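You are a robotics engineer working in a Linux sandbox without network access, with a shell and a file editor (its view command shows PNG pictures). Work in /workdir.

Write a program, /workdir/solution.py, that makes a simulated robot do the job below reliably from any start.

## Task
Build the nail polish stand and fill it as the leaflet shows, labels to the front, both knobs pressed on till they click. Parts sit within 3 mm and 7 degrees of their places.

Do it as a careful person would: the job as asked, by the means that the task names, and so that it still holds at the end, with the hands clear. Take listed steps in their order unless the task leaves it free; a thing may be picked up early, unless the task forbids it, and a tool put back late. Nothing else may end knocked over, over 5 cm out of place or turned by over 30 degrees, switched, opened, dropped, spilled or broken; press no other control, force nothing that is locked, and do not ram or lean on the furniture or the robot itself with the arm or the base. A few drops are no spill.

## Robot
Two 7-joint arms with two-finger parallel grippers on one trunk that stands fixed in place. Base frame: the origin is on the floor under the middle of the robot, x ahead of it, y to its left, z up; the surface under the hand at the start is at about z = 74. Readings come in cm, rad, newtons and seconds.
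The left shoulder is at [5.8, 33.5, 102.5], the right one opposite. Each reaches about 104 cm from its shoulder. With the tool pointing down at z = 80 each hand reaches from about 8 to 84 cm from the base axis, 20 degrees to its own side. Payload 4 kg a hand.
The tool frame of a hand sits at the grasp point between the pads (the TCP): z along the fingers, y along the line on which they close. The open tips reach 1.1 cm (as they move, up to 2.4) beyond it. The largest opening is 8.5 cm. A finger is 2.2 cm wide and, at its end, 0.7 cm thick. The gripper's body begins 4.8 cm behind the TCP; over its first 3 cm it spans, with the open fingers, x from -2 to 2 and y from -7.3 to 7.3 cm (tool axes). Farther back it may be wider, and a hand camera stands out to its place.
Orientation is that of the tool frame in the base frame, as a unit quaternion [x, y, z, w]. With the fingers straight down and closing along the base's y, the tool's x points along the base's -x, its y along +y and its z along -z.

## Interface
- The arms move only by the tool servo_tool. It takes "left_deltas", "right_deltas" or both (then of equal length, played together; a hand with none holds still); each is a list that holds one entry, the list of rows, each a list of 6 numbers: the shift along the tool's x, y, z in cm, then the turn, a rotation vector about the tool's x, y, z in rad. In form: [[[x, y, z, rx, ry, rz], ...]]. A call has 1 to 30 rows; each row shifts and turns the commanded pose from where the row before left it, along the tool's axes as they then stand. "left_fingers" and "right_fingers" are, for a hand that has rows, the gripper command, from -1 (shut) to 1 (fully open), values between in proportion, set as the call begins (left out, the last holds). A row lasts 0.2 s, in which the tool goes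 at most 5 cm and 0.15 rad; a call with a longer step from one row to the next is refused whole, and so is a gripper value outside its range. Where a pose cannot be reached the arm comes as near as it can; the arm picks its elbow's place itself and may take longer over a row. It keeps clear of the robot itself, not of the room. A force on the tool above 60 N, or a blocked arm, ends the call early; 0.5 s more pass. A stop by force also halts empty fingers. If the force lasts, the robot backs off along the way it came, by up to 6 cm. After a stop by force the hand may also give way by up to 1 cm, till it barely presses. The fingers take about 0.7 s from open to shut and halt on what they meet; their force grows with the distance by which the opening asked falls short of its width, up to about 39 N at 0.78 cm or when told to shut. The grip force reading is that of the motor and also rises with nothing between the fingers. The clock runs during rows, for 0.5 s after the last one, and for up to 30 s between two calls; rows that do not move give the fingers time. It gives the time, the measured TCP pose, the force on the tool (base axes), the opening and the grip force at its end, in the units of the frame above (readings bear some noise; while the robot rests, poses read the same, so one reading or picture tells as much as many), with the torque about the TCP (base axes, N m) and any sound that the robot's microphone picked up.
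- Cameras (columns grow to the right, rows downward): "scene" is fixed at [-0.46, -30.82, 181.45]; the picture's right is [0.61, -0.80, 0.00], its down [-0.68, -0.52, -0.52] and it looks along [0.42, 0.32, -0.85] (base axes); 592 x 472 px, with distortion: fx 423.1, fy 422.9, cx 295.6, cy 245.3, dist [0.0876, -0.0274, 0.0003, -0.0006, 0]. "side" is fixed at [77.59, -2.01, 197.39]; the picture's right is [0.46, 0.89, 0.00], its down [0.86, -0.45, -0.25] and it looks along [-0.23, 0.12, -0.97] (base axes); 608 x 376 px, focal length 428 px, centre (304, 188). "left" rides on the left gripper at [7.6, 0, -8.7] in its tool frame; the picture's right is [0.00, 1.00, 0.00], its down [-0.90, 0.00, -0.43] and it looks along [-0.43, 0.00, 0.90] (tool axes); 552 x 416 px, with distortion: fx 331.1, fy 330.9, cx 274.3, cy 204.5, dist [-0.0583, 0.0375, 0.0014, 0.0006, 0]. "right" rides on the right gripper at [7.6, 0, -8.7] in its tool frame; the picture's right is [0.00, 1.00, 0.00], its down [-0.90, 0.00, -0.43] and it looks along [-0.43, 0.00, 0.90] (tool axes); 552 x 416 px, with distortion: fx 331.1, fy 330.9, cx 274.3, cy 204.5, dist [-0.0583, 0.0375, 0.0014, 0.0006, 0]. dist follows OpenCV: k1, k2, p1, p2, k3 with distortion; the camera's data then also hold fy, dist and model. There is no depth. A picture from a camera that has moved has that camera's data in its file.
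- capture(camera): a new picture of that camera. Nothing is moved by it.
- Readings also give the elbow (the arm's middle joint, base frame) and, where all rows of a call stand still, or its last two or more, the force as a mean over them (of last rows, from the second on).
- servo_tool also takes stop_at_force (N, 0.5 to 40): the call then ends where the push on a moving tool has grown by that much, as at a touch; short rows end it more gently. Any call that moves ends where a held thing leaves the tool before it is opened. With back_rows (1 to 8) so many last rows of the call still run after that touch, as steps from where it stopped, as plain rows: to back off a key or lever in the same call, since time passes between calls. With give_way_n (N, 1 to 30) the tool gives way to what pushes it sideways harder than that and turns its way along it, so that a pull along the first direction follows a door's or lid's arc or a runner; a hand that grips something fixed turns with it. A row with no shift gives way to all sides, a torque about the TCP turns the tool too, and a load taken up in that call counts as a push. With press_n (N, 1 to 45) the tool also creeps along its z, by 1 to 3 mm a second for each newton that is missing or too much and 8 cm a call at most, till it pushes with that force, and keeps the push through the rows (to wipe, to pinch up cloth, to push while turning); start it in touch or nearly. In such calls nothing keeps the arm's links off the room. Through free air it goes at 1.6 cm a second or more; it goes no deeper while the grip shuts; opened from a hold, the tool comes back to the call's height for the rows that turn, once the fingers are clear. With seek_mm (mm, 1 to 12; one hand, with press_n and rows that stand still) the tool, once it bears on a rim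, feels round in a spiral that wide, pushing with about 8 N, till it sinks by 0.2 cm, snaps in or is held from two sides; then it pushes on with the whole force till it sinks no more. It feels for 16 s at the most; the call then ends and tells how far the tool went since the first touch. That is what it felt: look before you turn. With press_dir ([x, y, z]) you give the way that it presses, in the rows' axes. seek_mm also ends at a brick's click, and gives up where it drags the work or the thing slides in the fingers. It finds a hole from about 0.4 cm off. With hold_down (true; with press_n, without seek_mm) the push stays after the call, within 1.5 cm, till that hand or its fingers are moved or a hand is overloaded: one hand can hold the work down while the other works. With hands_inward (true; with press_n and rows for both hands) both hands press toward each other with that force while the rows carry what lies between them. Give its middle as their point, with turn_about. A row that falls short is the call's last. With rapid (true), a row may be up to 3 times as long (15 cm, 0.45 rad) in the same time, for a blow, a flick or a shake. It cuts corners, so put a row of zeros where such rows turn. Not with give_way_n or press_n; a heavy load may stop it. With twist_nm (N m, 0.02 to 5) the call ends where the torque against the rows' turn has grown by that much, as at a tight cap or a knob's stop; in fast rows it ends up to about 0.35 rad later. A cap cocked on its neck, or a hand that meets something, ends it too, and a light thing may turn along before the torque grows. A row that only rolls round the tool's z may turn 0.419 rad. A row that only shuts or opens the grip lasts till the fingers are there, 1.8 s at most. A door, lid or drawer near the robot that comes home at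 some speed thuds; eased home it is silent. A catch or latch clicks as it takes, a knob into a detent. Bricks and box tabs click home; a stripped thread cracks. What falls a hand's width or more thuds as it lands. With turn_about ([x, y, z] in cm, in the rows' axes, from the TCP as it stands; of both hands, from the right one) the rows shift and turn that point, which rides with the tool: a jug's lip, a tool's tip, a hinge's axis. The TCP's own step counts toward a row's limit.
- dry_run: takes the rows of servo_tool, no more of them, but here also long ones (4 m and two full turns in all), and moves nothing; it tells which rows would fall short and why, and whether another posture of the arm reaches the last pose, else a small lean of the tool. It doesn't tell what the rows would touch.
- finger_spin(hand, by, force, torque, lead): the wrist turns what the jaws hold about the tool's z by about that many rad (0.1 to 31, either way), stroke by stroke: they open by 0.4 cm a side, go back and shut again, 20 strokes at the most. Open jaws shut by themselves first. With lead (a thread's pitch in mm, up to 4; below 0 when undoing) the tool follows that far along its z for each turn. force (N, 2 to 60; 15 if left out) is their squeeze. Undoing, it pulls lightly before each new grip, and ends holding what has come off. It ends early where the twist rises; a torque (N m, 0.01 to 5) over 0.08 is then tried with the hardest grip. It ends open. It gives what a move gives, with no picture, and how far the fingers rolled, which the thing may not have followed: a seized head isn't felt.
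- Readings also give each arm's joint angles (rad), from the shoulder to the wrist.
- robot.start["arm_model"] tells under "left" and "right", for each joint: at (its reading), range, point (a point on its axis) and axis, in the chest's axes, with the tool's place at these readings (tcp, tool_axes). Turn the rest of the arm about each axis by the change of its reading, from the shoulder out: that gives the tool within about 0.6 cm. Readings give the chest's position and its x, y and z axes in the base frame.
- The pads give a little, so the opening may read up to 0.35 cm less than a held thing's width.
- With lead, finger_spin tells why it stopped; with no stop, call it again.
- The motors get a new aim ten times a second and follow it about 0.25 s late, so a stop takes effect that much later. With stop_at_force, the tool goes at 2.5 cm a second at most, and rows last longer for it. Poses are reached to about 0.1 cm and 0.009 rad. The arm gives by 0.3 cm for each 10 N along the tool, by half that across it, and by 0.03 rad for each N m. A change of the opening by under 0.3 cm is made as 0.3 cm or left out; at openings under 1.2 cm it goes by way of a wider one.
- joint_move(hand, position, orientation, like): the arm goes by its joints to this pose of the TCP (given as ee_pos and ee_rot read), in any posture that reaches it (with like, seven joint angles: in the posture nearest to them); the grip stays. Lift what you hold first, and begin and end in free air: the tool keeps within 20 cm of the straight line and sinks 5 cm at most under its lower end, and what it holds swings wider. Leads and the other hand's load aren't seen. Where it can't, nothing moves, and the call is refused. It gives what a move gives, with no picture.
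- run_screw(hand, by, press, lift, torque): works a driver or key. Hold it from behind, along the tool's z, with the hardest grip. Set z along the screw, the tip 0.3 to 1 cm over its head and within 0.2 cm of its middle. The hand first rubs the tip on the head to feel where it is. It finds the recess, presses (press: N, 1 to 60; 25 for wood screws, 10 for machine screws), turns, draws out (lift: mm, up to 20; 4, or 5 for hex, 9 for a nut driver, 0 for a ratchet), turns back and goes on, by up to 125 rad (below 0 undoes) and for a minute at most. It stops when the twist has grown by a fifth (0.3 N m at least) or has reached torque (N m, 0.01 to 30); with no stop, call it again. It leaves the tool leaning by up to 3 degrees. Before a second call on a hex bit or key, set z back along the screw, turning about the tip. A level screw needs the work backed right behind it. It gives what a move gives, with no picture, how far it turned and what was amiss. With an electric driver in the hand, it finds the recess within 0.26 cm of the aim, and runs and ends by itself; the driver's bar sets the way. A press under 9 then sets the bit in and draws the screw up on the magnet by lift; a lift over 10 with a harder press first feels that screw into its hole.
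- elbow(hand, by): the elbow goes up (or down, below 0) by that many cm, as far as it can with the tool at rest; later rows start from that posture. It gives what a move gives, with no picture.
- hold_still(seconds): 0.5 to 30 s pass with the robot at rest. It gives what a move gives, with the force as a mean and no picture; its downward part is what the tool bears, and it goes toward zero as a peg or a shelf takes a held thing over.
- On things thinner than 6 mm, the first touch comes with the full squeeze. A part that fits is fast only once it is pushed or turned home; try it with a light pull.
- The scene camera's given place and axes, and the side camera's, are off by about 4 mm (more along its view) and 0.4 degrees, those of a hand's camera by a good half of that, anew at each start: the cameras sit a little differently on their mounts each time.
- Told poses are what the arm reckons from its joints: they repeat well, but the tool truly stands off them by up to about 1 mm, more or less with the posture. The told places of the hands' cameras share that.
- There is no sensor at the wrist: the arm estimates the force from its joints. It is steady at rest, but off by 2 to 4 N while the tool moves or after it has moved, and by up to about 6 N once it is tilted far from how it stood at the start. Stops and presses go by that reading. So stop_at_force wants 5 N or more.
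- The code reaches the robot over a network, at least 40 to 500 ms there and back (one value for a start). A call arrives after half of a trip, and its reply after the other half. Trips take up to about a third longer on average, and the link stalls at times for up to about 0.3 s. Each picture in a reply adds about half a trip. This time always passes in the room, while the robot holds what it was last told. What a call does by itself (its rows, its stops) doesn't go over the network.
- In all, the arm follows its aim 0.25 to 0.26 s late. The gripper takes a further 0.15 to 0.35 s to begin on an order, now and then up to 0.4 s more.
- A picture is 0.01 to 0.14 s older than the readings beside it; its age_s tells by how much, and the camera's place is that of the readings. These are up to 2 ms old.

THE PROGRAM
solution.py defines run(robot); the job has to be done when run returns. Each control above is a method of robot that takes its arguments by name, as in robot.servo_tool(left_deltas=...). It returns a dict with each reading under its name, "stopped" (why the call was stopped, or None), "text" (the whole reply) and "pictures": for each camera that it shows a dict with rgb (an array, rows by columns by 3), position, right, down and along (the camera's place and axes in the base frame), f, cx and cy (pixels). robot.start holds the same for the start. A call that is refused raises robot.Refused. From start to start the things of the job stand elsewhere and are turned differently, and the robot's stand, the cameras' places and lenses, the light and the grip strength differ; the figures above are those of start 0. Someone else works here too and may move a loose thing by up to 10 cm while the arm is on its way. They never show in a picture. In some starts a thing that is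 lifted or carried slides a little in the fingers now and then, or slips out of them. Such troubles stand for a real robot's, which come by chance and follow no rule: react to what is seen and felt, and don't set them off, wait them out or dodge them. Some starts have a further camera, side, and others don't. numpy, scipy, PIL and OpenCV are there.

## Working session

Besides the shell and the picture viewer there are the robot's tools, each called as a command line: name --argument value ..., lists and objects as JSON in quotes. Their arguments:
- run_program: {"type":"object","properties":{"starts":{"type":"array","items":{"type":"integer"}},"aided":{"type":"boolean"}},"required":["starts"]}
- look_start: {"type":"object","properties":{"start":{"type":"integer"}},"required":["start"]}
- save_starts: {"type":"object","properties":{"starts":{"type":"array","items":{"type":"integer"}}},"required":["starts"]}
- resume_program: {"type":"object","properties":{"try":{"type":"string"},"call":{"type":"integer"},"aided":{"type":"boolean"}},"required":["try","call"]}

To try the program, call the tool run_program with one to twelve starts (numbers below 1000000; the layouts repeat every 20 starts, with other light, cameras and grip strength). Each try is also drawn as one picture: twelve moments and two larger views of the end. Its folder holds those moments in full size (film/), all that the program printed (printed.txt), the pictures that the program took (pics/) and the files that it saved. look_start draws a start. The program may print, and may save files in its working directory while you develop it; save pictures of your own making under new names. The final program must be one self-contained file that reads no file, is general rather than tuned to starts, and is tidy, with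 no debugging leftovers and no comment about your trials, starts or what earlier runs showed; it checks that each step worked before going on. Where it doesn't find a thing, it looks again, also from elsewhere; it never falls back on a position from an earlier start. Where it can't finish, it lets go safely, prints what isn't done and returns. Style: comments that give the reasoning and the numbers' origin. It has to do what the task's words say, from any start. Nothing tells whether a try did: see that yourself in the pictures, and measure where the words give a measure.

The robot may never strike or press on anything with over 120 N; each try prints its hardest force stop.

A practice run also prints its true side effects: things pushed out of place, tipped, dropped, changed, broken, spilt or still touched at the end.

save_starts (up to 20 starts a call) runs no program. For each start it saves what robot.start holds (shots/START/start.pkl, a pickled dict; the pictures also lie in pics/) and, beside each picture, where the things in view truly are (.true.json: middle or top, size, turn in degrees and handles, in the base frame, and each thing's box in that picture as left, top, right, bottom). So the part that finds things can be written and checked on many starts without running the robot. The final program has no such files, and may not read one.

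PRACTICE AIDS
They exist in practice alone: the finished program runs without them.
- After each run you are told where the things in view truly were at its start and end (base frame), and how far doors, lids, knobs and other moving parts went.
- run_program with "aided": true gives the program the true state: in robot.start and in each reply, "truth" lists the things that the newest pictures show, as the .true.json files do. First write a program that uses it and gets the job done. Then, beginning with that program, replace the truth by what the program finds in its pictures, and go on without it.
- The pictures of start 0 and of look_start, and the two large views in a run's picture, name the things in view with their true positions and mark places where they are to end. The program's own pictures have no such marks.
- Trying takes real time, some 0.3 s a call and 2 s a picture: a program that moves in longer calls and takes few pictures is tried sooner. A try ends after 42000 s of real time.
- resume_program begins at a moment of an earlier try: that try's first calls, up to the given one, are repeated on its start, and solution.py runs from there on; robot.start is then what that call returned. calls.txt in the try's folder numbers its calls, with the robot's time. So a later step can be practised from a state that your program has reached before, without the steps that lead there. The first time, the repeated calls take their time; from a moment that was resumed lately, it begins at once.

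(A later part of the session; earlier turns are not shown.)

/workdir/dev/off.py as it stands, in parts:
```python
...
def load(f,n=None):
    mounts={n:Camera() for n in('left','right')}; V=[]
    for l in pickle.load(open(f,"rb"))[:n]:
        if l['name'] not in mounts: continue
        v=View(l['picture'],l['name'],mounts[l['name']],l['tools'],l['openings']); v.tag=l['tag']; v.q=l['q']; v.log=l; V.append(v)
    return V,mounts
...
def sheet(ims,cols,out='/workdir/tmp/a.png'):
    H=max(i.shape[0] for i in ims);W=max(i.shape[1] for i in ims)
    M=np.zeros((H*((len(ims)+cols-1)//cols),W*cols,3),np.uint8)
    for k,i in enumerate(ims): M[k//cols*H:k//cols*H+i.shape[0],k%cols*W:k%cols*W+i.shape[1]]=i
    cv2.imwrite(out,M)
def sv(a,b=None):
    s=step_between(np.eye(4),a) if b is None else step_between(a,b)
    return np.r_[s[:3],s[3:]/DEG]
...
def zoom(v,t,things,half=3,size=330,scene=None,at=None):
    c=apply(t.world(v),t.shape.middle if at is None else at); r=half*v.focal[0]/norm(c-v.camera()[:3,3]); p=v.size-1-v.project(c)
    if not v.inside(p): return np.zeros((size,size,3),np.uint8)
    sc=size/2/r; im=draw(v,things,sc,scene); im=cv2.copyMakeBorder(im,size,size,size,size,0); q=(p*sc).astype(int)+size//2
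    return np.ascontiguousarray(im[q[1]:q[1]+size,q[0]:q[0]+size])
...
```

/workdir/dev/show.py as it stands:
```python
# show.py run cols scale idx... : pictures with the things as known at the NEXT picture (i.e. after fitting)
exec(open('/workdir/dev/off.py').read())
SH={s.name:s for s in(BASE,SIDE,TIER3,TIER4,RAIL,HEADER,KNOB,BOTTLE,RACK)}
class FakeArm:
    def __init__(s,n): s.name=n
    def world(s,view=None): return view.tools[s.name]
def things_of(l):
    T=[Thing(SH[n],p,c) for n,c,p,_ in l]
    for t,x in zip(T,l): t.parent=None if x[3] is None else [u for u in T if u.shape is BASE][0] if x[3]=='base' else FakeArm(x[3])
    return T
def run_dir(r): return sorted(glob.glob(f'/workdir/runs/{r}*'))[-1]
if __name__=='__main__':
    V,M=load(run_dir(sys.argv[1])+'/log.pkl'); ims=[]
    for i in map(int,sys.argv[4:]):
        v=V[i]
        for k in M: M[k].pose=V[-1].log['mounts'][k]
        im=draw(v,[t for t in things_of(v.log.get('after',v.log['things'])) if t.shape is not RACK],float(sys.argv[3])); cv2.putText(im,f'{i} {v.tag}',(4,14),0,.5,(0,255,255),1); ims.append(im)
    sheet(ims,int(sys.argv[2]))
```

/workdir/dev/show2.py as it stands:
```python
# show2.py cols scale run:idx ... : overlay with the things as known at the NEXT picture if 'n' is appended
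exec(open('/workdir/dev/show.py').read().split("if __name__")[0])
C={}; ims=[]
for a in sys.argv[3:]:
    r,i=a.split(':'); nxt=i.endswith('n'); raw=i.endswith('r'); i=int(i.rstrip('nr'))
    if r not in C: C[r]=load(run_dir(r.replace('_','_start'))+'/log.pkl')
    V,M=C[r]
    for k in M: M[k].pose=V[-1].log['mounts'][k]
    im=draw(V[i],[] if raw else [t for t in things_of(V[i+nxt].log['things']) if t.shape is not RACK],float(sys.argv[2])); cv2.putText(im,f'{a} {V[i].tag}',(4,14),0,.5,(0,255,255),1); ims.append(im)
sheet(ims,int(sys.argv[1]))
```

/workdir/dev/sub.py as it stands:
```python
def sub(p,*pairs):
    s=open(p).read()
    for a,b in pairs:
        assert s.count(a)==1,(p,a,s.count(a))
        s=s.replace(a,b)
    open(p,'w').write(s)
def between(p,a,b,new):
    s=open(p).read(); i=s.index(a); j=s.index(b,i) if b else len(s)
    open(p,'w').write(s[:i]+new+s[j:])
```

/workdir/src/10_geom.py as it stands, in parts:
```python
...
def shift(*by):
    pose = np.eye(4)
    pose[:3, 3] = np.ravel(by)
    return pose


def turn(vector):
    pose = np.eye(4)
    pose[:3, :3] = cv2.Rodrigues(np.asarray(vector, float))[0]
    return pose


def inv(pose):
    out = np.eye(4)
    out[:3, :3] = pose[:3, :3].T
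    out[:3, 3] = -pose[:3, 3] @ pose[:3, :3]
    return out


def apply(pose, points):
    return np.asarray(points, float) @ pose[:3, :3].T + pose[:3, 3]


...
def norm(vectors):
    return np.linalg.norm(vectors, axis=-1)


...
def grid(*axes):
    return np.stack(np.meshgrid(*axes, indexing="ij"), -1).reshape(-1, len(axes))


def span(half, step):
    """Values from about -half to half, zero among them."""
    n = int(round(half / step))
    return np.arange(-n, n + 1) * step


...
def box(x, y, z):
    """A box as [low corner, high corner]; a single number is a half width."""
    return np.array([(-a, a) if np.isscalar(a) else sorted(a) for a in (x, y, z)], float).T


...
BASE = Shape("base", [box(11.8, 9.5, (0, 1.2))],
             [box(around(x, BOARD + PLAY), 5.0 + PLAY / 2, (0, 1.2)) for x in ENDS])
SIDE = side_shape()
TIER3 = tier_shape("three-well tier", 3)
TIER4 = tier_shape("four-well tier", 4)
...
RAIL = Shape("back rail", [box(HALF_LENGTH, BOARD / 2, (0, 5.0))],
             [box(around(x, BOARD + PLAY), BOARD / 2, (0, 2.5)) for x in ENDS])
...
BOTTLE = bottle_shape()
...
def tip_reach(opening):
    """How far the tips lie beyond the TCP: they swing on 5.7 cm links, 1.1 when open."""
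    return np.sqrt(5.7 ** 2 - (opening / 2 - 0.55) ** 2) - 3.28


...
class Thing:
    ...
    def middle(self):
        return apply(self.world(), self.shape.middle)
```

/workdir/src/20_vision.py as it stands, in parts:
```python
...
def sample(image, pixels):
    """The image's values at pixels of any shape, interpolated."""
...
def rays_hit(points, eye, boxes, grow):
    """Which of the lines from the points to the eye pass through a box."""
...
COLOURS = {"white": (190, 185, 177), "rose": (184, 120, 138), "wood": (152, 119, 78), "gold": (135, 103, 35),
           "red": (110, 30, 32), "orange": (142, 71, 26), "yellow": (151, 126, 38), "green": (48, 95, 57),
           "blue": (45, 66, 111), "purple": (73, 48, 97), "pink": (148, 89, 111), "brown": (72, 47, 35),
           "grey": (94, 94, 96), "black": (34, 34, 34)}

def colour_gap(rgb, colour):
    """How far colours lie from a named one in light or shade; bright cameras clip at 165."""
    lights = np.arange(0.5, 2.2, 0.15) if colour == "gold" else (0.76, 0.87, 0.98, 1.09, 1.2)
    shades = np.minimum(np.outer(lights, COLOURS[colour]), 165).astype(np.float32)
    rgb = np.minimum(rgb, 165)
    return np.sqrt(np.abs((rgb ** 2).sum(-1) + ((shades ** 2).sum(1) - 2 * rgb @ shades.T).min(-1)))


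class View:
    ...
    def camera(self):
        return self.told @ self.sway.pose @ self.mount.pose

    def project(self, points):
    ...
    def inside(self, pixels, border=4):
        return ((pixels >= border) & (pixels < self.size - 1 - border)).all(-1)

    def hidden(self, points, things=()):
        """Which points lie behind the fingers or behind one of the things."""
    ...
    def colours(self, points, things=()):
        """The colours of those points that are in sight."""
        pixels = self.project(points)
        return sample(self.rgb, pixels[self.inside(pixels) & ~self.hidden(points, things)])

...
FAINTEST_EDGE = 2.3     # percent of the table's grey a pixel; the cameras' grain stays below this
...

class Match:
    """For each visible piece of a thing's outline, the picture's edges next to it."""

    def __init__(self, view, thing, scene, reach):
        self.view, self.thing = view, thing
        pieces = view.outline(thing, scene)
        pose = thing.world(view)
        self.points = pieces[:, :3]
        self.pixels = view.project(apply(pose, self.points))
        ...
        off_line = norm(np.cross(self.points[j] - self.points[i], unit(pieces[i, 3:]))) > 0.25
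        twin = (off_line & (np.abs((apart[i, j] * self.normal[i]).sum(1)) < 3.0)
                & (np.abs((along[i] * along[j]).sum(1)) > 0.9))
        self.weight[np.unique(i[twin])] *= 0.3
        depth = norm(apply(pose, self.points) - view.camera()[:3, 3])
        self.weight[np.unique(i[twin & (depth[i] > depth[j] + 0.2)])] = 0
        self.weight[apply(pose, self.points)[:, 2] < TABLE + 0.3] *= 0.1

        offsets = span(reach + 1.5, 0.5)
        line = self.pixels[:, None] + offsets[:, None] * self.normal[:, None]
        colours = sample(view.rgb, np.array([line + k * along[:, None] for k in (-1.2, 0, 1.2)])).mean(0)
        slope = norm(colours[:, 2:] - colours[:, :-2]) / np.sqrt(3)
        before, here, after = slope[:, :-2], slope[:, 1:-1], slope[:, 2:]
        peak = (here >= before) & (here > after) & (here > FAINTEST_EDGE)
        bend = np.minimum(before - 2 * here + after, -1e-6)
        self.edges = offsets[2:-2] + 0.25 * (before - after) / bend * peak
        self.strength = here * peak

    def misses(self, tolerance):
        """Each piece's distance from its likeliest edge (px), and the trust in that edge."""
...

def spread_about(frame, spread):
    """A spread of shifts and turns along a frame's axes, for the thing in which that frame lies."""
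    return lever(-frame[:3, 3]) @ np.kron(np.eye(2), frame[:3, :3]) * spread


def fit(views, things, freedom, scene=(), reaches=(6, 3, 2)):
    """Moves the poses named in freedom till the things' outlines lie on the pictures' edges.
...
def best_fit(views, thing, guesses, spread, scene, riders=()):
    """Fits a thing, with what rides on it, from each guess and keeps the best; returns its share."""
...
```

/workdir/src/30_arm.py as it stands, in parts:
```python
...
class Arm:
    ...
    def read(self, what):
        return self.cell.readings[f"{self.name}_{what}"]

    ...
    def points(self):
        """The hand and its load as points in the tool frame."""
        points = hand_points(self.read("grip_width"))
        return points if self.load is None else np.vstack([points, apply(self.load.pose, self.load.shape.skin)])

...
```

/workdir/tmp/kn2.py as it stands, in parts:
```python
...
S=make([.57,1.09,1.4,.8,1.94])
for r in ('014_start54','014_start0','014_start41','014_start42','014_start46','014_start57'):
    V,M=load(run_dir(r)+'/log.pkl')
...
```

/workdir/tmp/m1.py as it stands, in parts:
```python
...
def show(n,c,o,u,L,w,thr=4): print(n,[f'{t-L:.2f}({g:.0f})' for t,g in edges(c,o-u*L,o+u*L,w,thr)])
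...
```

run_program --starts '[24,25,27]'

```text
start 24: the program ran to its end; ended at 923 s after 467 calls; force stops 0; side effects: none; picture: runs/016_start24/film.png
truly, at the start (base frame, cm): stand base middle [47.9, -1.9, 74.6], turned -93.0 degrees; stepped side middle [55.2, 17.7, 85.4], turned -80.0 degrees; stepped side middle [54.5, 21.6, 85.4], turned -80.0 degrees; back rail middle [53.5, 26.0, 77.0], turned 10.0 degrees; header sign middle [46.0, 46.9, 75.7], turned -58.0 degrees; three-well tier middle [40.9, -32.6, 74.7], turned -90.0 degrees; sealed polish middle [35.3, -43.9, 77.8], turned -119.0 degrees; sealed polish middle [33.6, -31.0, 77.8], turned -119.0 degrees; sealed polish middle [31.0, -5.7, 77.8], turned -113.0 degrees; four-well tier middle [59.0, -28.5, 74.7], turned -89.0 degrees; sealed polish middle [27.1, -16.6, 77.8], turned -100.0 degrees; sealed polish middle [25.7, -8.8, 77.8], turned -102.0 degrees; sealed polish middle [29.1, -36.1, 77.8], turned -86.0 degrees; sealed polish middle [33.9, -37.8, 77.8], turned -67.0 degrees; three-well tier middle [48.3, -30.2, 74.7], turned -89.0 degrees; sealed polish middle [37.9, -18.2, 77.8], turned 91.0 degrees
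truly, at the end (base frame, cm): stand base middle [48.0, -1.9, 74.6], turned -93.0 degrees; stepped side middle [47.7, -11.4, 84.8], turned -93.0 degrees; stepped side middle [48.7, 7.6, 84.8], turned -93.0 degrees; back rail middle [54.4, -2.3, 85.2], turned 87.0 degrees; header sign middle [55.9, -2.4, 92.9], turned -93.0 degrees; three-well tier middle [51.0, -2.0, 84.1], turned -93.0 degrees; sealed polish middle [42.1, 3.1, 81.8], turned -93.0 degrees; sealed polish middle [41.8, -1.6, 81.8], turned -93.0 degrees; sealed polish middle [41.6, -6.1, 81.8], turned -94.0 degrees; four-well tier middle [46.4, -1.8, 81.1], turned -93.0 degrees; sealed polish middle [46.9, 5.0, 84.8], turned -93.0 degrees; sealed polish middle [46.6, 0.4, 84.8], turned -93.0 degrees; sealed polish middle [46.3, -4.1, 84.8], turned -92.0 degrees; sealed polish middle [46.1, -8.7, 84.8], turned -92.0 degrees; three-well tier middle [41.8, -1.5, 78.1], turned -93.0 degrees; sealed polish middle [51.3, 2.5, 87.8], turned -94.0 degrees
Looking anew: the fingers missed the four-well tier.
The stand is built and filled.

start 25: the program ran to its end; ended at 1041 s after 506 calls; force stops 0; side effects: none; picture: runs/016_start25/film.png
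truly, at the start (base frame, cm): stand base middle [51.3, 10.9, 74.6], turned -95.0 degrees; stepped side middle [56.6, 28.5, 85.4], turned -81.0 degrees; stepped side middle [56.0, 32.5, 85.4], turned -81.0 degrees; back rail middle [55.0, 36.9, 77.0], turned 9.0 degrees; header sign middle [54.1, 52.7, 75.7], turned -165.0 degrees; three-well tier middle [41.8, -15.2, 74.7], turned -91.0 degrees; sealed polish middle [29.4, -25.5, 77.8], turned -90.0 degrees; sealed polish middle [35.0, -21.0, 77.8], turned -70.0 degrees; sealed polish middle [25.6, 5.2, 77.8], turned -128.0 degrees; four-well tier middle [60.0, -15.6, 74.7], turned -104.0 degrees; sealed polish middle [34.3, 4.6, 77.8], turned -137.0 degrees; sealed polish middle [29.4, -0.9, 77.8], turned -87.0 degrees; sealed polish middle [39.9, -32.3, 77.8], turned -65.0 degrees; sealed polish middle [35.1, -26.1, 77.8], turned -37.0 degrees; three-well tier middle [50.0, -15.1, 74.7], turned -94.0 degrees; sealed polish middle [34.5, -4.1, 77.8], turned -116.0 degrees
truly, at the end (base frame, cm): stand base middle [51.3, 10.9, 74.6], turned -95.0 degrees; stepped side middle [50.7, 1.4, 84.8], turned -94.0 degrees; stepped side middle [52.3, 20.3, 84.8], turned -95.0 degrees; back rail middle [57.7, 10.4, 85.2], turned 85.0 degrees; header sign middle [54.1, 52.7, 75.7], turned -165.0 degrees; three-well tier middle [54.3, 10.6, 84.1], turned -95.0 degrees; sealed polish middle [45.6, 16.0, 81.8], turned -95.0 degrees; sealed polish middle [45.1, 11.4, 81.8], turned -94.0 degrees; sealed polish middle [44.8, 6.8, 81.8], turned -94.0 degrees; four-well tier middle [49.7, 11.0, 81.1], turned -95.0 degrees; sealed polish middle [50.3, 17.9, 84.8], turned -95.0 degrees; sealed polish middle [49.9, 13.3, 84.8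], turned -95.0 degrees; sealed polish middle [49.6, 8.7, 84.8], turned -95.0 degrees; sealed polish middle [49.2, 4.1, 84.8], turned -95.0 degrees; three-well tier middle [45.1, 11.4, 78.1], turned -95.0 degrees; sealed polish middle [54.7, 15.2, 87.8], turned -95.0 degrees
Looking anew: the black bottle is not in its place.
Looking anew: the black bottle is not to be seen.
Not in place: black bottle, header, knob, knob

start 27: the program ran to its end; ended at 793 s after 411 calls; force stops 0; side effects: none; picture: runs/016_start27/film.png
truly, at the start (base frame, cm): stand base middle [51.6, 8.6, 74.6], turned -92.0 degrees; stepped side middle [46.6, 26.5, 85.4], turned -91.0 degrees; stepped side middle [46.6, 30.5, 85.4], turned -91.0 degrees; back rail middle [46.5, 35.0, 77.0], turned -1.0 degrees; header sign middle [41.3, 48.7, 75.7], turned -151.0 degrees; three-well tier middle [37.2, 8.4, 74.7], turned -88.0 degrees; sealed polish middle [32.4, -37.2, 77.8], turned -87.0 degrees; sealed polish middle [38.6, -28.7, 77.8], turned -89.0 degrees; sealed polish middle [26.2, -2.5, 77.8], turned -77.0 degrees; four-well tier middle [59.1, -30.8, 74.7], turned 92.0 degrees; sealed polish middle [45.4, -13.7, 77.8], turned -116.0 degrees; sealed polish middle [27.1, -11.1, 77.8], turned 173.0 degrees; sealed polish middle [32.5, -28.8, 77.8], turned 104.0 degrees; sealed polish middle [30.9, -23.7, 77.8], turned -103.0 degrees; three-well tier middle [47.2, -28.9, 74.7], turned -75.0 degrees; sealed polish middle [39.1, -13.0, 77.8], turned -94.0 degrees
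truly, at the end (base frame, cm): stand base middle [51.6, 8.6, 74.6], turned -92.0 degrees; stepped side middle [51.5, -0.9, 84.8], turned -92.0 degrees; stepped side middle [52.1, 18.1, 84.8], turned -92.0 degrees; back rail middle [58.0, 8.4, 85.2], turned 88.0 degrees; header sign middle [59.5, 8.3, 92.9], turned -92.0 degrees; three-well tier middle [45.4, 8.8, 78.1], turned -92.0 degrees; sealed polish middle [45.6, 13.5, 81.8], turned -92.0 degrees; sealed polish middle [45.4, 8.9, 81.8], turned -91.0 degrees; sealed polish middle [45.3, 4.2, 81.8], turned -91.0 degrees; four-well tier middle [50.0, 8.7, 81.1], turned 88.0 degrees; sealed polish middle [50.2, 15.6, 84.8], turned -92.0 degrees; sealed polish middle [50.1, 11.0, 84.8], turned -91.0 degrees; sealed polish middle [49.9, 6.4, 84.8], turned -91.0 degrees; sealed polish middle [49.7, 1.8, 84.8], turned -91.0 degrees; three-well tier middle [54.6, 8.5, 84.1], turned -92.0 degrees; sealed polish middle [54.8, 13.1, 87.8], turned -92.0 degrees
The stand is built and filled.
```

```bash
cd /workdir; cat > dev/sum.py <<'EOF'
# short digest of runs' notes
import sys,glob,re,numpy as np
for d in sorted(sum([glob.glob(f'/workdir/runs/{r}*') for r in sys.argv[1:]],[])):
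    L=open(d+'/notes.txt').read().split('\n'); print('--',d.split('/')[-1]); seat=pic=''; o=[]
    for l in L:
        w=l.split()
        if not w: continue
        if w[0]=='==': seat=' '.join(w[1:]).replace(' bottle','').replace('-well tier','')
        elif w[0]=='pic': pic=w[1]
        elif w[0]=='stand' and float(w[1])<.8 or w[0]=='load' and float(w[1])<.8 or w[0]=='closed' and float(w[1])<.8: o.append(f'{seat}:{w[0]} {w[1]}@{pic}')
        elif w[0]=='pre' and float(w[2])<.8: o.append(f'{seat}:pre {w[2]}@{pic}')
        elif w[0]=='in' and (float(w[-2])<.7 or float(w[-1])>.3): o.append(f'in {w[2]} {w[-2]} {w[-1]}@{pic}')
        elif w[0]=='SEEN' and int(w[1])>0: o.append(f'{seat}:try{w[1]}')
        elif w[0]=='SLID': o.append(f'{seat}:SLID@{pic}')
        elif w[0]=='press': o.append(' '.join(w[:3]) if w[2].startswith('snap') else 'p')
        elif w[0] in('TROUBLE','STOCK','RELAY','HAND','DOWN','FALLEN') or 'Error' in l: o.append('\n'+l[:150]+'@'+pic)
    print(' | '.join(o))
EOF
python3 dev/sum.py 016; grep -h ^press runs/016*/notes.txt
```

```text
-- 016_start24

STOCK 70.1 21 []@13 | side:load 0.47@21 | side:SLID@21 | 
TROUBLE the fingers missed the four-well tier 228.0@29 | 
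STOCK 294.9 21 []@43 | in three-well 0.53 0.09@110 | in four-well 0.94 0.31@110 | in red 0.53 0.05@110 | in orange 0.53 0.06@110 | in yellow 0.53 0.07@110 | press 15 snap | press 15 snap | in three-well 0.53 0.1@126 | in red 0.53 0.05@126 | in orange 0.53 0.06@126 | in yellow 0.53 0.07@126
-- 016_start25

STOCK 69.8 20 [('knob', None)]@13 | 
STOCK 165.7 21 []@27 | black:load 0.74@71 | black:SLID@71 | black:load 0.67@72 | black:SLID@72 | black:try1 | in black 0.56 0.1@74 | in three-well 0.53 0.06@112 | in black 0.45 0.19@112 | 
TROUBLE the black bottle is not in its place 802.4@112 | in black 0.49 0.18@126 | 
STOCK 865.4 20 [('knob', None)]@126 | in black 0.43 0.23@140 | 
STOCK 941.9 20 [('bottle', 'black')]@140 | 
STOCK 1017.1 20 [('bottle', 'black')]@154 | 
TROUBLE the black bottle is not to be seen 1017.1@154
-- 016_start27

STOCK 71.2 21 []@13 | in three-well 0.53 0.1@95 | in red 0.53 0.04@95 | in orange 0.53 0.02@95 | in yellow 0.53 0.05@95 | press 15 snap | knob:load 0.74@108 | knob:load 0.69@109 | p | press 25 snap | in three-well 0.53 0.09@111 | in red 0.53 0.04@111 | in orange 0.53 0.02@111 | in yellow 0.53 0.05@111
press 15 snap [-2.6, 2.3, 14.1] [-2.17, 2.64, 13.1] [ 0.050  0.060 -0.130] 862.9
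press 15 snap [-2.0, 0.5, 14.9] [-2.39, 0.79, 12.64] [ 0.020 -0.070 -0.160] 900.7
press 15 snap [-1.5, -2.3, 14.9] [-1.3, -2.23, 12.06] [ 0.020 -0.160 -0.140] 732.2
press 15  [1.3, -2.5, 15.5] [0.68, -2.47, 13.48] [ 0.010 -0.010 -0.030] 767.5
press 25 snap [0.1, -1.6, 24.4] [0.07, -1.69, 21.57] [ 0.030 -0.050 -0.380] 769.7
```

View /workdir/runs/016_start27/film.png

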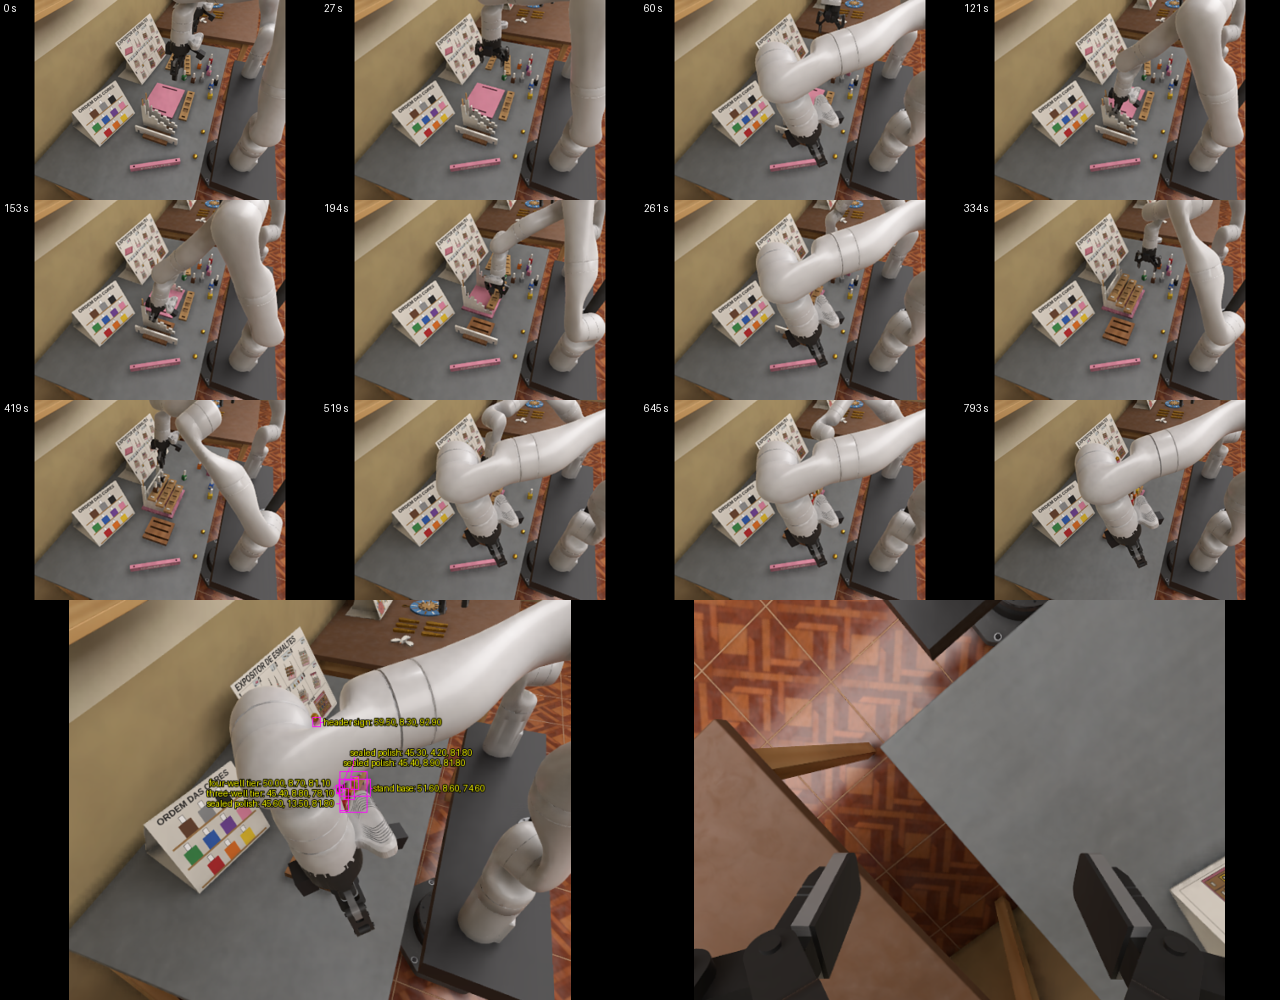

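```bash
cd /workdir && sed -n '/== black/,/== green/p' runs/016_start25/notes.txt | cut -c1-170 | head -36; python3 dev/show2.py 3 1 016_27:111r 016_24:29 016_25:71n 016_25:72n 016_25:74 016_25:112
```

```text
== black bottle
  pic 68 left fetch
pre left 0.95 [ 0.065 -0.030 -0.009 -0.045 -0.008 -1.006] grasp [-0.000  0.000 -1.000] 3.3
faces black [ 4.542  0.000 -4.154 -4.058]
grip 1.45 38.7 [ 0.034 -0.038 -0.001  0.060 -0.017  0.241]
  pic 69 left pick
closed 0.87
  pic 70 left measure
  load 0.85 [-0.008  0.001  0.016 -0.322 -0.222 -0.723]
  stand 0.93 [-0.004 -0.016  0.007  0.009] lean [-0.045 -0.127]
    align 2 0.017
lowered [ 0.037 -0.009  0.141  0.028  0.001  0.141] [-0.100  0.200  4.000]
  pic 71 left measure
  load 0.74 [ 0.022 -0.052  0.010 -0.406  0.026 -0.722]
  loose 0.82 [ 0.035 -0.057  0.840  0.367 -6.402 -0.830]
SLID
  stand 0.92 [ 0.017  0.011 -0.017 -0.004] lean [ 0.021 -0.087]
SEEN 0 [ 0.072  0.478 -0.525  0.068  0.494 -0.740]
  pic 72 left measure
  load 0.67 [-0.068  0.051 -0.010  0.102  0.333  0.164]
  loose 0.83 [ 0.005 -0.041  0.066  0.250 -7.503  0.228]
SLID
  stand 0.93 [-0.003  0.002  0.011  0.011] lean [0.003 0.024]
    align 1 0.018
lowered [-0.062 -0.039 -0.141 -0.064 -0.037 -0.123] [ 1.000 -0.300  3.000]
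  pic 73 left measure
  load 0.86 [-0.013  0.016  0.020  0.423  0.203  0.024]
  stand 0.88 [ 0.004 -0.027  0.008 -0.009] lean [ 0.061 -0.034]
SEEN 1 [-0.015 -0.015 -0.167 -0.013 -0.016 -0.159]
  pic 74 left insert
  stand 0.93 [-0.015  0.021 -0.005  0.006] lean [-0.004 -0.013]
  in place black bottle 0.56 0.1
PLACED black bottle 563.1
== green bottle
== black bottle
TROUBLE the black bottle is not to be seen 1017.1
```

View /workdir/tmp/a.png

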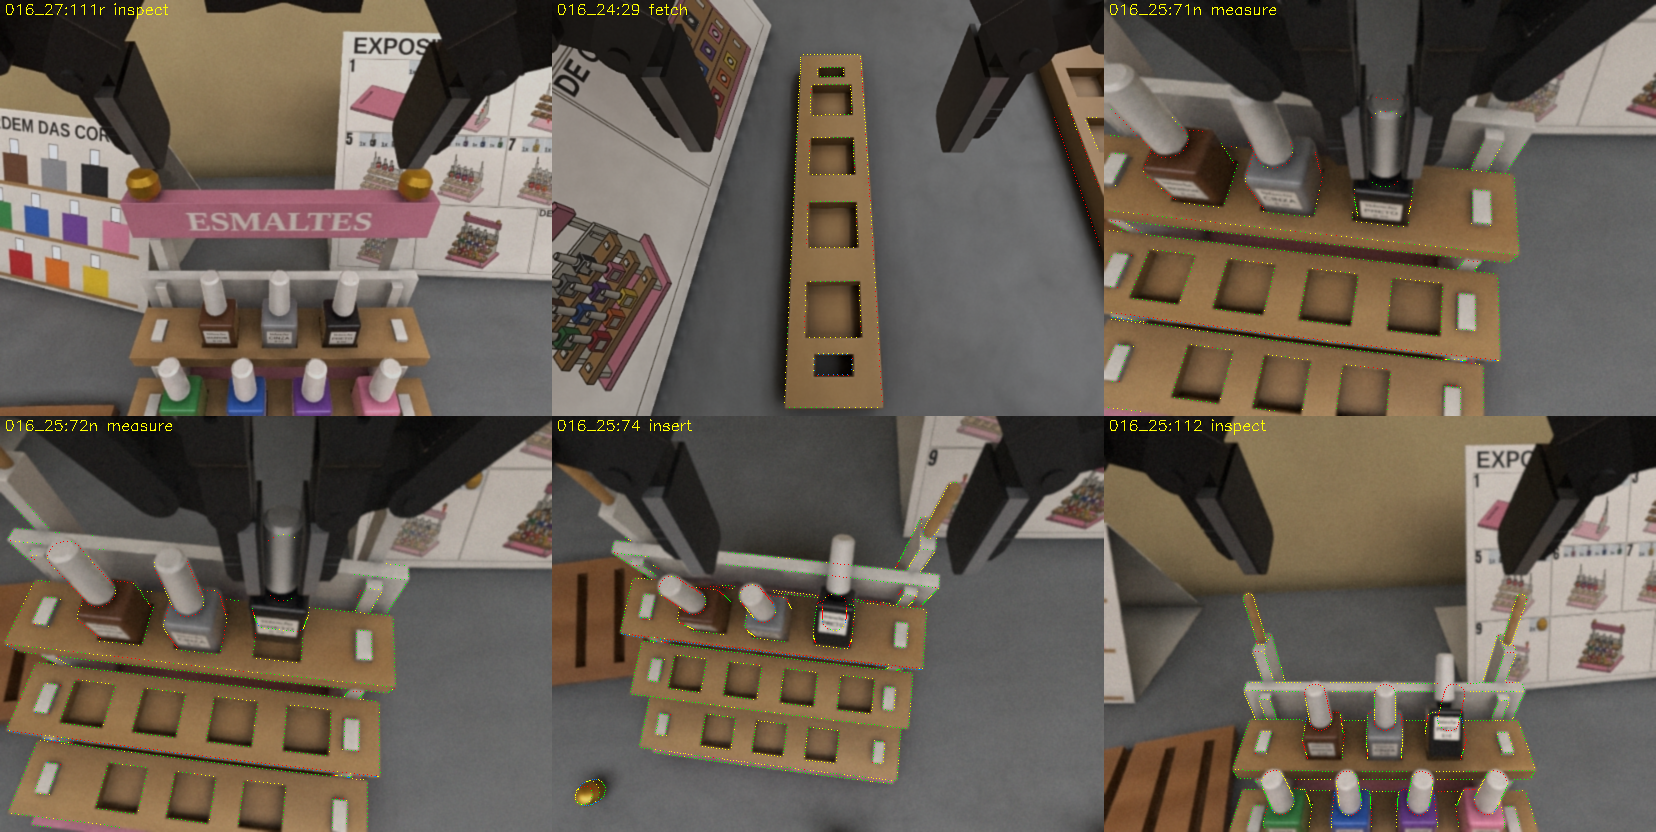

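```bash
cd /workdir && cat > tmp/ih3.py <<'EOF'
exec(open('/workdir/dev/show.py').read().split("if __name__")[0])
ims=[]
V,M=load(run_dir('016_start25')+'/log.pkl',75)
for k in M: M[k].pose=V[-1].log['mounts'][k]
for i,j in ((69,70),(70,71),(71,71),(71,72),(72,71),(72,73)):
    T=things_of(V[j].log['things']); t=[t for t in T if isinstance(t.parent,FakeArm)][0]; t.marked=True
    ims.append(zoom(V[i],t,[t],half=3.6,size=500,scene=T,at=(0,0,4.3)))
sheet(ims,3)
EOF
python3 tmp/ih3.py; sed -n '/pic 29/,/TROUBLE/p' runs/016_start24/notes.txt | cut -c1-200
```

```text
  pic 29 right fetch
pre right 1.0 [ 0.029  0.048  0.012  0.135 -0.094 -0.047] grasp [-0.000  0.000 -1.000] 6.2
  ! 226.2 servo stopped in row 14 (right hand): the force on the tool changed by as much as was asked; the commanded pose now lies on the row's line, as far along as the tool got 
TROUBLE the fingers missed the four-well tier 228.0
```

View /workdir/tmp/a.png

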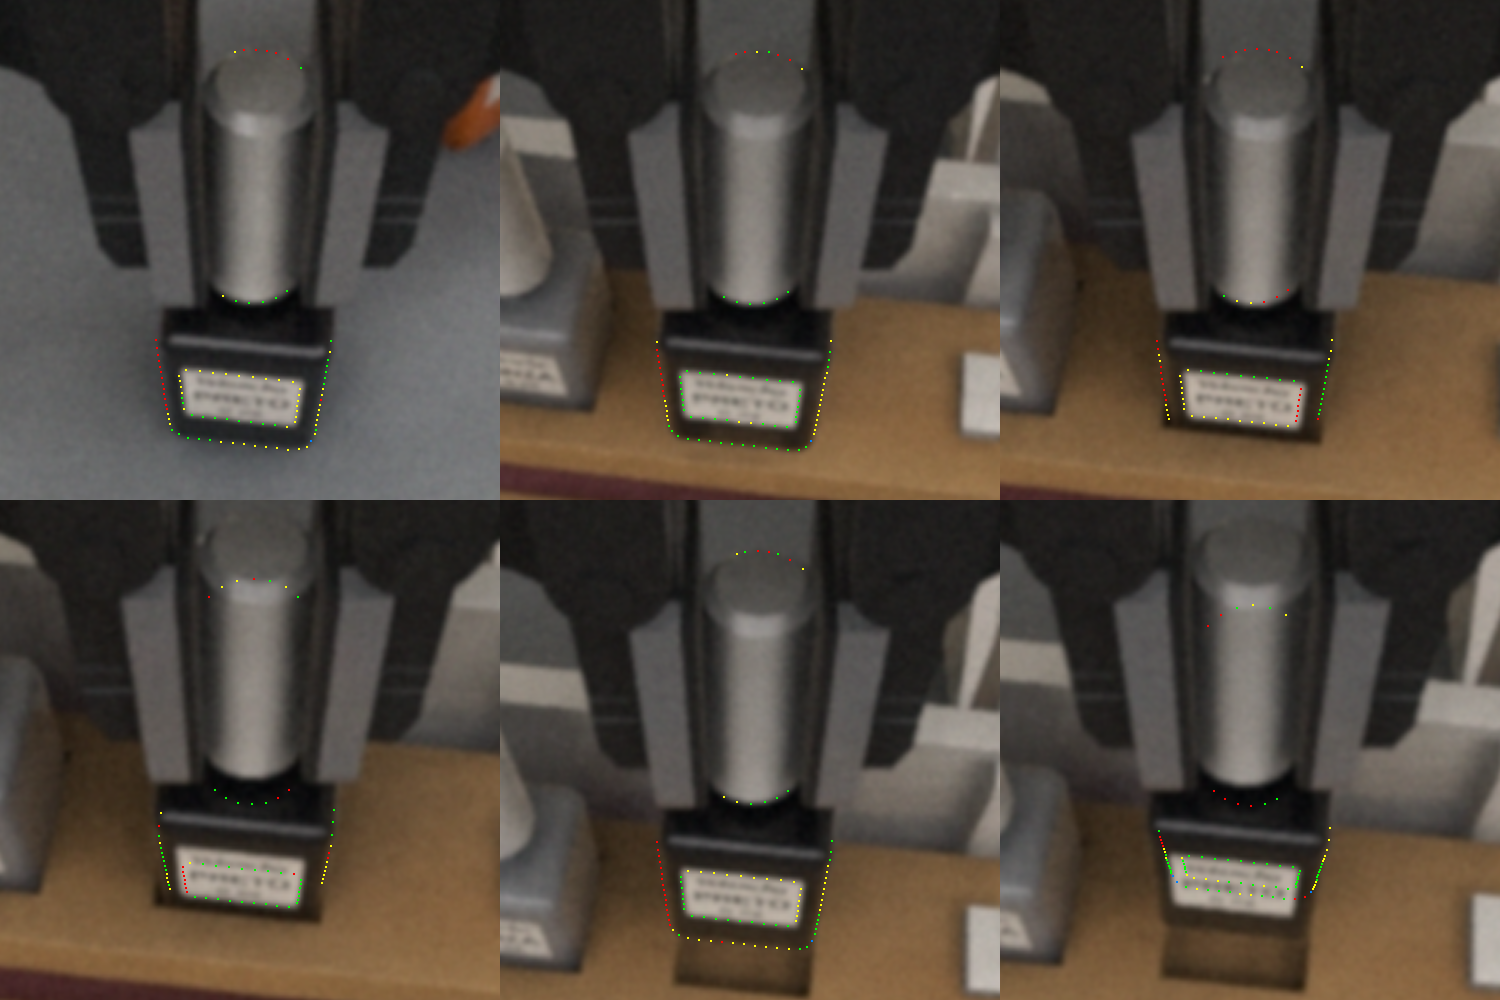

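```bash
cd /workdir && cat > tmp/gam.py <<'EOF'
exec(open('/workdir/dev/show.py').read().split("if __name__")[0])
src=open('/workdir/src/20_vision.py').read(); src=src[src.index('class Match'):src.index('def spread_about')]
src=src.replace("slope = norm(colours[:, 2:] - colours[:, :-2]) / np.sqrt(3)","lin=100*(colours/100)**G/G; slope = norm(lin[:, 2:] - lin[:, :-2]) / np.sqrt(3); plain=norm(colours[:, 2:] - colours[:, :-2])[:,1:-1] / np.sqrt(3)").replace("(here > FAINTEST_EDGE)","(plain > FAINTEST_EDGE)").replace("self.strength = here * peak","self.strength = plain * peak")
exec(src)
for r in ('016_start24','016_start25','016_start27'):
    V,M=load(run_dir(r)+'/log.pkl',112)
    for k in M: M[k].pose=V[-1].log['mounts'][k]
    for G in (1,1.6,2.2):
        o=[];res=[];sh=[];st=[]
        for i,v in enumerate(V):
            if v.tag!='measure' or V[i-1].tag=='measure': continue
            T=things_of(v.log['things']); t=[t for t in T if isinstance(t.parent,FakeArm)][0]
            if t.shape is not BOTTLE: continue
            t.marked=True; hold=t.pose; pads=shift(0,0,tip_reach(v.openings[v.name])-.6)
            sh.append(fit([v],[t],{t:spread_about(inv(hold)@pads,[.1,.1,.01,.01,.05,.15])},T,(10,5,3,2)))
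            m=Match(v,t,T,3); miss,tr=m.misses(2.); P=t.world(v); g=((v.project(apply(P,m.points+.01*X))-m.pixels)*m.normal).sum(1)/.01*np.sign(m.points[:,0])
            x=np.abs(m.points[:,0]); z=m.points[:,2]
            o.append(f'{t.colour[:4]} {100*np.mean((miss/g)[(x>1.2)&(z>.5)&(z<3.2)]):.0f}/{100*np.mean((miss/g)[np.isclose(x,.92)]):.0f}')
            F=[u for u in T if u.shape in(TIER3,TIER4,SIDE,RAIL,BASE)]
            fit([v],F,{u:[.05]*3+[.005]*3 for u in F},T,(4,2))
            for u in F:
                m=Match(v,u,T,2)
                if len(m.points): a,b=m.misses(1.5); res.append([(a*a*b*m.weight).sum(),(b*m.weight).sum()])
        res=np.sum(res,0); print(r,G,*o,'share',np.round([np.min(sh),np.mean(sh)],2),'rms',np.sqrt(res[0]/res[1]).round(3))
    del V
EOF
python3 -W ignore tmp/gam.py
```

```text
016_start24 1 brow -3/-0 grey 2/-1 blac -3/0 gree -1/-0 blue 0/-0 purp -1/-1 pink 2/-1 red -2/-0 oran 1/-2 yell 2/-1 share [ 0.940  0.970] rms 0.243
016_start24 1.6 brow -3/-1 grey 2/-1 blac -2/-1 gree -1/-1 blue 0/-1 purp -1/-1 pink 2/-1 red -1/-1 oran 1/-2 yell 2/-1 share [ 0.940  0.970] rms 0.255
016_start24 2.2 brow -3/-2 grey 2/-2 blac -2/-2 gree -1/-1 blue -0/-2 purp -1/-2 pink 2/-1 red 0/-1 oran 0/-3 yell 1/-2 share [ 0.940  0.970] rms 0.281
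016_start25 1 brow -2/0 grey 2/-1 blac -4/1 gree -2/0 blue 1/1 purp -0/-1 pink 1/-1 red -2/-0 oran 2/-1 yell 2/-1 share [ 0.870  0.950] rms 0.273
016_start25 1.6 brow -2/-1 grey 2/-1 blac -3/-1 gree -1/-1 blue 1/-1 purp -0/-1 pink 1/-2 red -1/-1 oran 2/-1 yell 2/-1 share [ 0.880  0.960] rms 0.268
016_start25 2.2 brow -2/-2 grey 2/-2 blac -2/-2 gree -1/-2 blue 0/-1 purp 0/-2 pink 1/-2 red 0/-2 oran 2/-2 yell 2/-2 share [ 0.900  0.960] rms 0.297
016_start27 1 brow -2/-0 grey 2/-1 blac -2/-0 gree -0/-0 blue 1/-0 purp 3/-1 pink 2/-0 red -3/0 oran 3/-0 yell 2/-0 share [ 0.920  0.970] rms 0.264
016_start27 1.6 brow -1/-1 grey 2/-1 blac -1/-1 gree 0/-1 blue 1/-1 purp 1/-1 pink 2/-1 red -0/-1 oran 2/-1 yell 1/-1 share [ 0.930  0.970] rms 0.272
016_start27 2.2 brow -1/-1 grey 2/-2 blac -1/-2 gree 0/-1 blue 0/-1 purp -0/-2 pink 1/-1 red 1/-2 oran 1/-2 yell 1/-2 share [ 0.930  0.960] rms 0.299
```

```bash
cd /workdir && python3 - <<'EOF'
exec(open('dev/sub.py').read())
sub('src/20_vision.py',
('''def colour_gap(rgb, colour):
    """How far colours lie from a named one in light or shade; bright cameras clip at 165."""
    lights = np.arange(0.5, 2.2, 0.15) if colour == "gold" else (0.76, 0.87, 0.98, 1.09, 1.2)
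''','''def colour_gap(rgb, colour, dimmest=0.76):
    """How far colours lie from a named one in light or shade; bright cameras clip at 165."""
    lights = np.arange(dimmest - 0.26, 2.2, 0.15) if colour == "gold" else np.arange(1.2, dimmest - 0.05, -0.11)
'''),
('''        bend = np.minimum(''','''        if thing.colour:
            # A bottle is small and has print on it, so an edge counts only beside its cap's or polish's colour.
            painted = np.where(self.points[:, 2:] > 3.9, colour_gap(colours, "white", 0.3),
                               colour_gap(colours, thing.colour, 0.5)) < 20
            peak &= ndimage.maximum_filter1d(painted, 9)[:, 2:-2]
        bend = np.minimum('''),
('offsets = span(reach + 1.5, 0.5)','offsets = span(reach + 1.5, 0.5)'))
EOF
cat > tmp/ih4.py <<'EOF'
exec(open('/workdir/dev/show.py').read().split("if __name__")[0])
for r in ('016_start24','016_start25','016_start27','014_start57','014_start54'):
    V,M=load(run_dir(r)+'/log.pkl',112)
    for k in M: M[k].pose=V[-1].log['mounts'][k]
    o=[]
    for i,v in enumerate(V):
        if v.tag!='measure' or V[i-1].tag=='measure': continue
        T=things_of(v.log['things']); t=[t for t in T if isinstance(t.parent,FakeArm)][0]
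        if t.shape is not BOTTLE: continue
        t.marked=True; hold=t.pose; pads=shift(0,0,tip_reach(v.openings[v.name])-.6); sp=spread_about(inv(hold)@pads,[.1,.1,.03,.01,.05,.15]); s=t.colour[:4]
        for w in V[i:i+2]:
            a=best_fit([w],t,[hold],sp,T); b=0
            for sl,sw in grid(np.arange(.4,2.1,.4),span(.12,.12)):
                x=best_fit([w],t,[shift(-sl*w.tools[w.name][2,:3])@pads@turn(sw*Y)@inv(pads)@hold],3*sp,T)
                if np.abs(apply(t.pose-hold,t.shape.skin)).max()>.4: b=max(b,x)
            s+=f' {a*100:.0f}/{b*100:.0f}'
        o.append(s)
    print(r,*o,sep=' | ')
    del V
EOF
python3 -W ignore tmp/ih4.py
```

```text
016_start24 | brow 94/59 94/73 | grey 96/62 96/69 | blac 83/54 87/73 | gree 80/58 83/57 | blue 89/49 85/58 | purp 62/82 83/65 | pink 96/64 98/67 | red 95/57 98/96 | oran 96/74 96/53 | yell 98/49 96/80
016_start25 | brow 93/55 85/57 | grey 95/60 96/65 | blac 77/79 72/79 | gree 79/69 83/60 | blue 83/48 83/58 | purp 95/52 86/88 | pink 97/67 94/90 | red 96/61 96/65 | oran 95/55 94/75 | yell 98/62 98/68
016_start27 | brow 96/66 94/74 | grey 95/57 93/70 | blac 67/64 75/78 | gree 84/58 82/65 | blue 88/47 82/53 | purp 86/51 85/68 | pink 98/53 98/91 | red 97/59 96/67 | oran 95/54 96/73 | yell 97/53 96/65
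014_start57 | brow 98/57 96/61 | grey 95/69 93/85 | blac 98/53 95/69 | gree 55/58 77/64 | blue 77/50 82/64 | purp 81/51 86/63 | pink 86/71 94/75 | red 60/55 88/73 | oran 93/51 89/73 | yell 97/73 90/60
014_start54 | brow 97/55 89/70 | grey 98/60 98/70 | blac 84/65 94/66 | gree 88/68 85/67 | blue 86/48 85/54 | purp 94/50 86/72 | pink 98/60 96/69 | red 93/55 97/70 | oran 96/53 98/69 | yell 98/52 97/80
```

```bash
cd /workdir && python3 - <<'EOF'
exec(open('dev/sub.py').read())
between('src/20_vision.py','        if thing.colour:\n','        bend = np.minimum(','')
EOF
cat > tmp/ih5.py <<'EOF'
exec(open('/workdir/dev/show.py').read().split("if __name__")[0])
FACE=grid(span(1.0,.25)*1.1,[-1.3],np.arange(.35,3.4,.2)); AX=grid(span(.3,.3),[0],np.arange(1.6,7.3,.2))
def likeness(v,t,T):
    P=t.world(v); eye=apply(inv(P),v.camera()[:3,3])
    ax=AX[~rays_hit(AX,eye,np.array([box(1.3,(-1.35,-1.25),(0,3.7))]),0)]
    pts=np.vstack([FACE,ax]); white=rays_hit(pts,eye,np.array([box(.92,(-1.32,-1.28),(1.26,2.92)),box(.65,.65,(4.12,7.6))]),0)
    w=apply(P,pts); px=v.project(w); ok=v.inside(px)&~v.hidden(w,[u for u in T if u is not t])
    c=np.log(sample(v.rgb,px[ok])[:,np.argmin(COLOURS[t.colour])]+10)
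    return np.corrcoef(c,white[ok])[0,1]
for r in ('016_start24','016_start25','016_start27','014_start57','014_start54'):
    V,M=load(run_dir(r)+'/log.pkl',112)
    for k in M: M[k].pose=V[-1].log['mounts'][k]
    o=[]
    for i,v in enumerate(V):
        if v.tag!='measure' or V[i-1].tag=='measure': continue
        T=things_of(v.log['things']); t=[t for t in T if isinstance(t.parent,FakeArm)][0]
        if t.shape is not BOTTLE: continue
        t.marked=True; hold=t.pose; pads=shift(0,0,tip_reach(v.openings[v.name])-.6); sp=spread_about(inv(hold)@pads,[.1,.1,.03,.01,.05,.15]); s=t.colour[:4]
        for w in V[i:i+2]:
            a=best_fit([w],t,[hold],sp,T); a=likeness(w,t,T); b=0
            for sl,sw in grid(np.arange(.4,2.1,.4),span(.12,.12)):
                x=best_fit([w],t,[shift(-sl*w.tools[w.name][2,:3])@pads@turn(sw*Y)@inv(pads)@hold],3*sp,T)
                if np.abs(apply(t.pose-hold,t.shape.skin)).max()>.4 and x>.5: b=max(b,likeness(w,t,T))
            s+=f' {a*100:.0f}/{b*100:.0f}'
        o.append(s)
    print(r,*o,sep=' | ')
    del V
EOF
python3 -W ignore tmp/ih5.py
```

```text
016_start24 | brow 92/53 91/61 | grey 64/22 73/32 | blac 84/42 87/61 | gree 84/44 87/47 | blue 83/46 87/52 | purp 89/59 89/61 | pink 60/31 67/31 | red 90/53 90/69 | oran 90/61 91/57 | yell 88/48 90/54
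016_start25 | brow 89/57 88/54 | grey 59/23 67/32 | blac 82/56 84/86 | gree 79/40 83/57 | blue 80/43 84/64 | purp 88/49 89/45 | pink 63/31 71/32 | red 89/50 90/50 | oran 88/43 90/55 | yell 87/44 88/46
016_start27 | brow 91/53 90/51 | grey 60/28 70/29 | blac 84/49 87/63 | gree 84/48 85/51 | blue 83/44 86/52 | purp 87/30 87/62 | pink 65/15 68/53 | red 88/50 88/52 | oran 87/57 89/57 | yell 87/53 88/51
014_start57 | brow 88/49 90/85 | grey 39/9 57/26 | blac 78/36 84/66 | gree 77/43 81/61 | blue 76/34 83/66 | purp 82/39 85/44 | pink 69/64 78/48 | red 75/76 76/80 | oran 84/45 89/67 | yell 77/40 86/50
014_start54 | brow 91/50 90/63 | grey 59/14 69/25 | blac 84/43 87/60 | gree 78/38 81/41 | blue 82/42 87/49 | purp 86/37 88/66 | pink 57/34 67/27 | red 87/40 87/51 | oran 87/49 89/53 | yell 87/47 88/70
```

```bash
cd /workdir && cat > dev/moved.py <<'EOF'
# moved.py run i j : things whose known pose differs between pictures i and j
exec(open('/workdir/dev/show.py').read().split("if __name__")[0])
L=pickle.load(open(run_dir(sys.argv[1].replace('_','_start'))+'/log.pkl','rb'))
A,B=[[t for t in things_of(L[int(i)]['things']) if not isinstance(t.parent,FakeArm)] for i in sys.argv[2:4]]
for P,Q,tag in((A,B,'gone'),(B,A,'new')):
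    for t in P:
        if not any(u.shape is t.shape and norm(u.middle()-t.middle())<.4 for u in Q): print(tag,t,t.middle(),sv(t.world())[3:])
EOF
python3 dev/moved.py 016_24 29 44; python3 dev/moved.py 016_25 14 28; python3 dev/moved.py 016_25 112 127; sed -n '/pic 44/,/pic 46/p' runs/016_start24/notes.txt; awk '$1>=100 && $1<=112' runs/016_start24/calls.txt | cut -c1-200
```

```text
gone four-well tier [ 59.095 -28.546  74.726] [-0.575 -0.466 90.964]
new four-well tier [ 53.726 -34.229  74.731] [-0.341 -0.338 93.157]
gone side [ 81.157 -42.464  85.426] [-0.202  0.157 91.900]
gone rack [ 64.293   7.613  74.875] [  0.000   0.000  91.900]
new side [ 56.011  32.442  85.435] [ -0.062   0.067 -80.784]
new rack [ 55.777  32.584  74.875] [  0.000   0.000 -80.760]
new knob [ 31.249  10.940  75.022] [-0.009 -0.010 67.760]
gone knob [ 31.249  10.940  75.022] [-0.009 -0.010 67.760]
  pic 44 right fetch
pre right 0.99 [ 0.001  0.046 -0.035  0.043  0.192  0.025] grasp [ 0.000  0.000 -1.000] 6.2
grip 4.43 35.2 [-0.038 -0.039 -0.003 -0.066 -0.035  0.020]
  pic 45 right pick
closed 1.0
  pic 46 right measure
100 212.4 s servo_tool
101 212.4 s capture
102 219.3 s servo_tool
103 220.5 s servo_tool
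104 220.6 s capture
105 221.9 s servo_tool
106 222.7 s servo_tool
107 226.2 s servo_tool
108 227.0 s servo_tool
109 228.0 s servo_tool
110 228.7 s servo_tool
111 229.5 s servo_tool
112 231.3 s servo_tool
```

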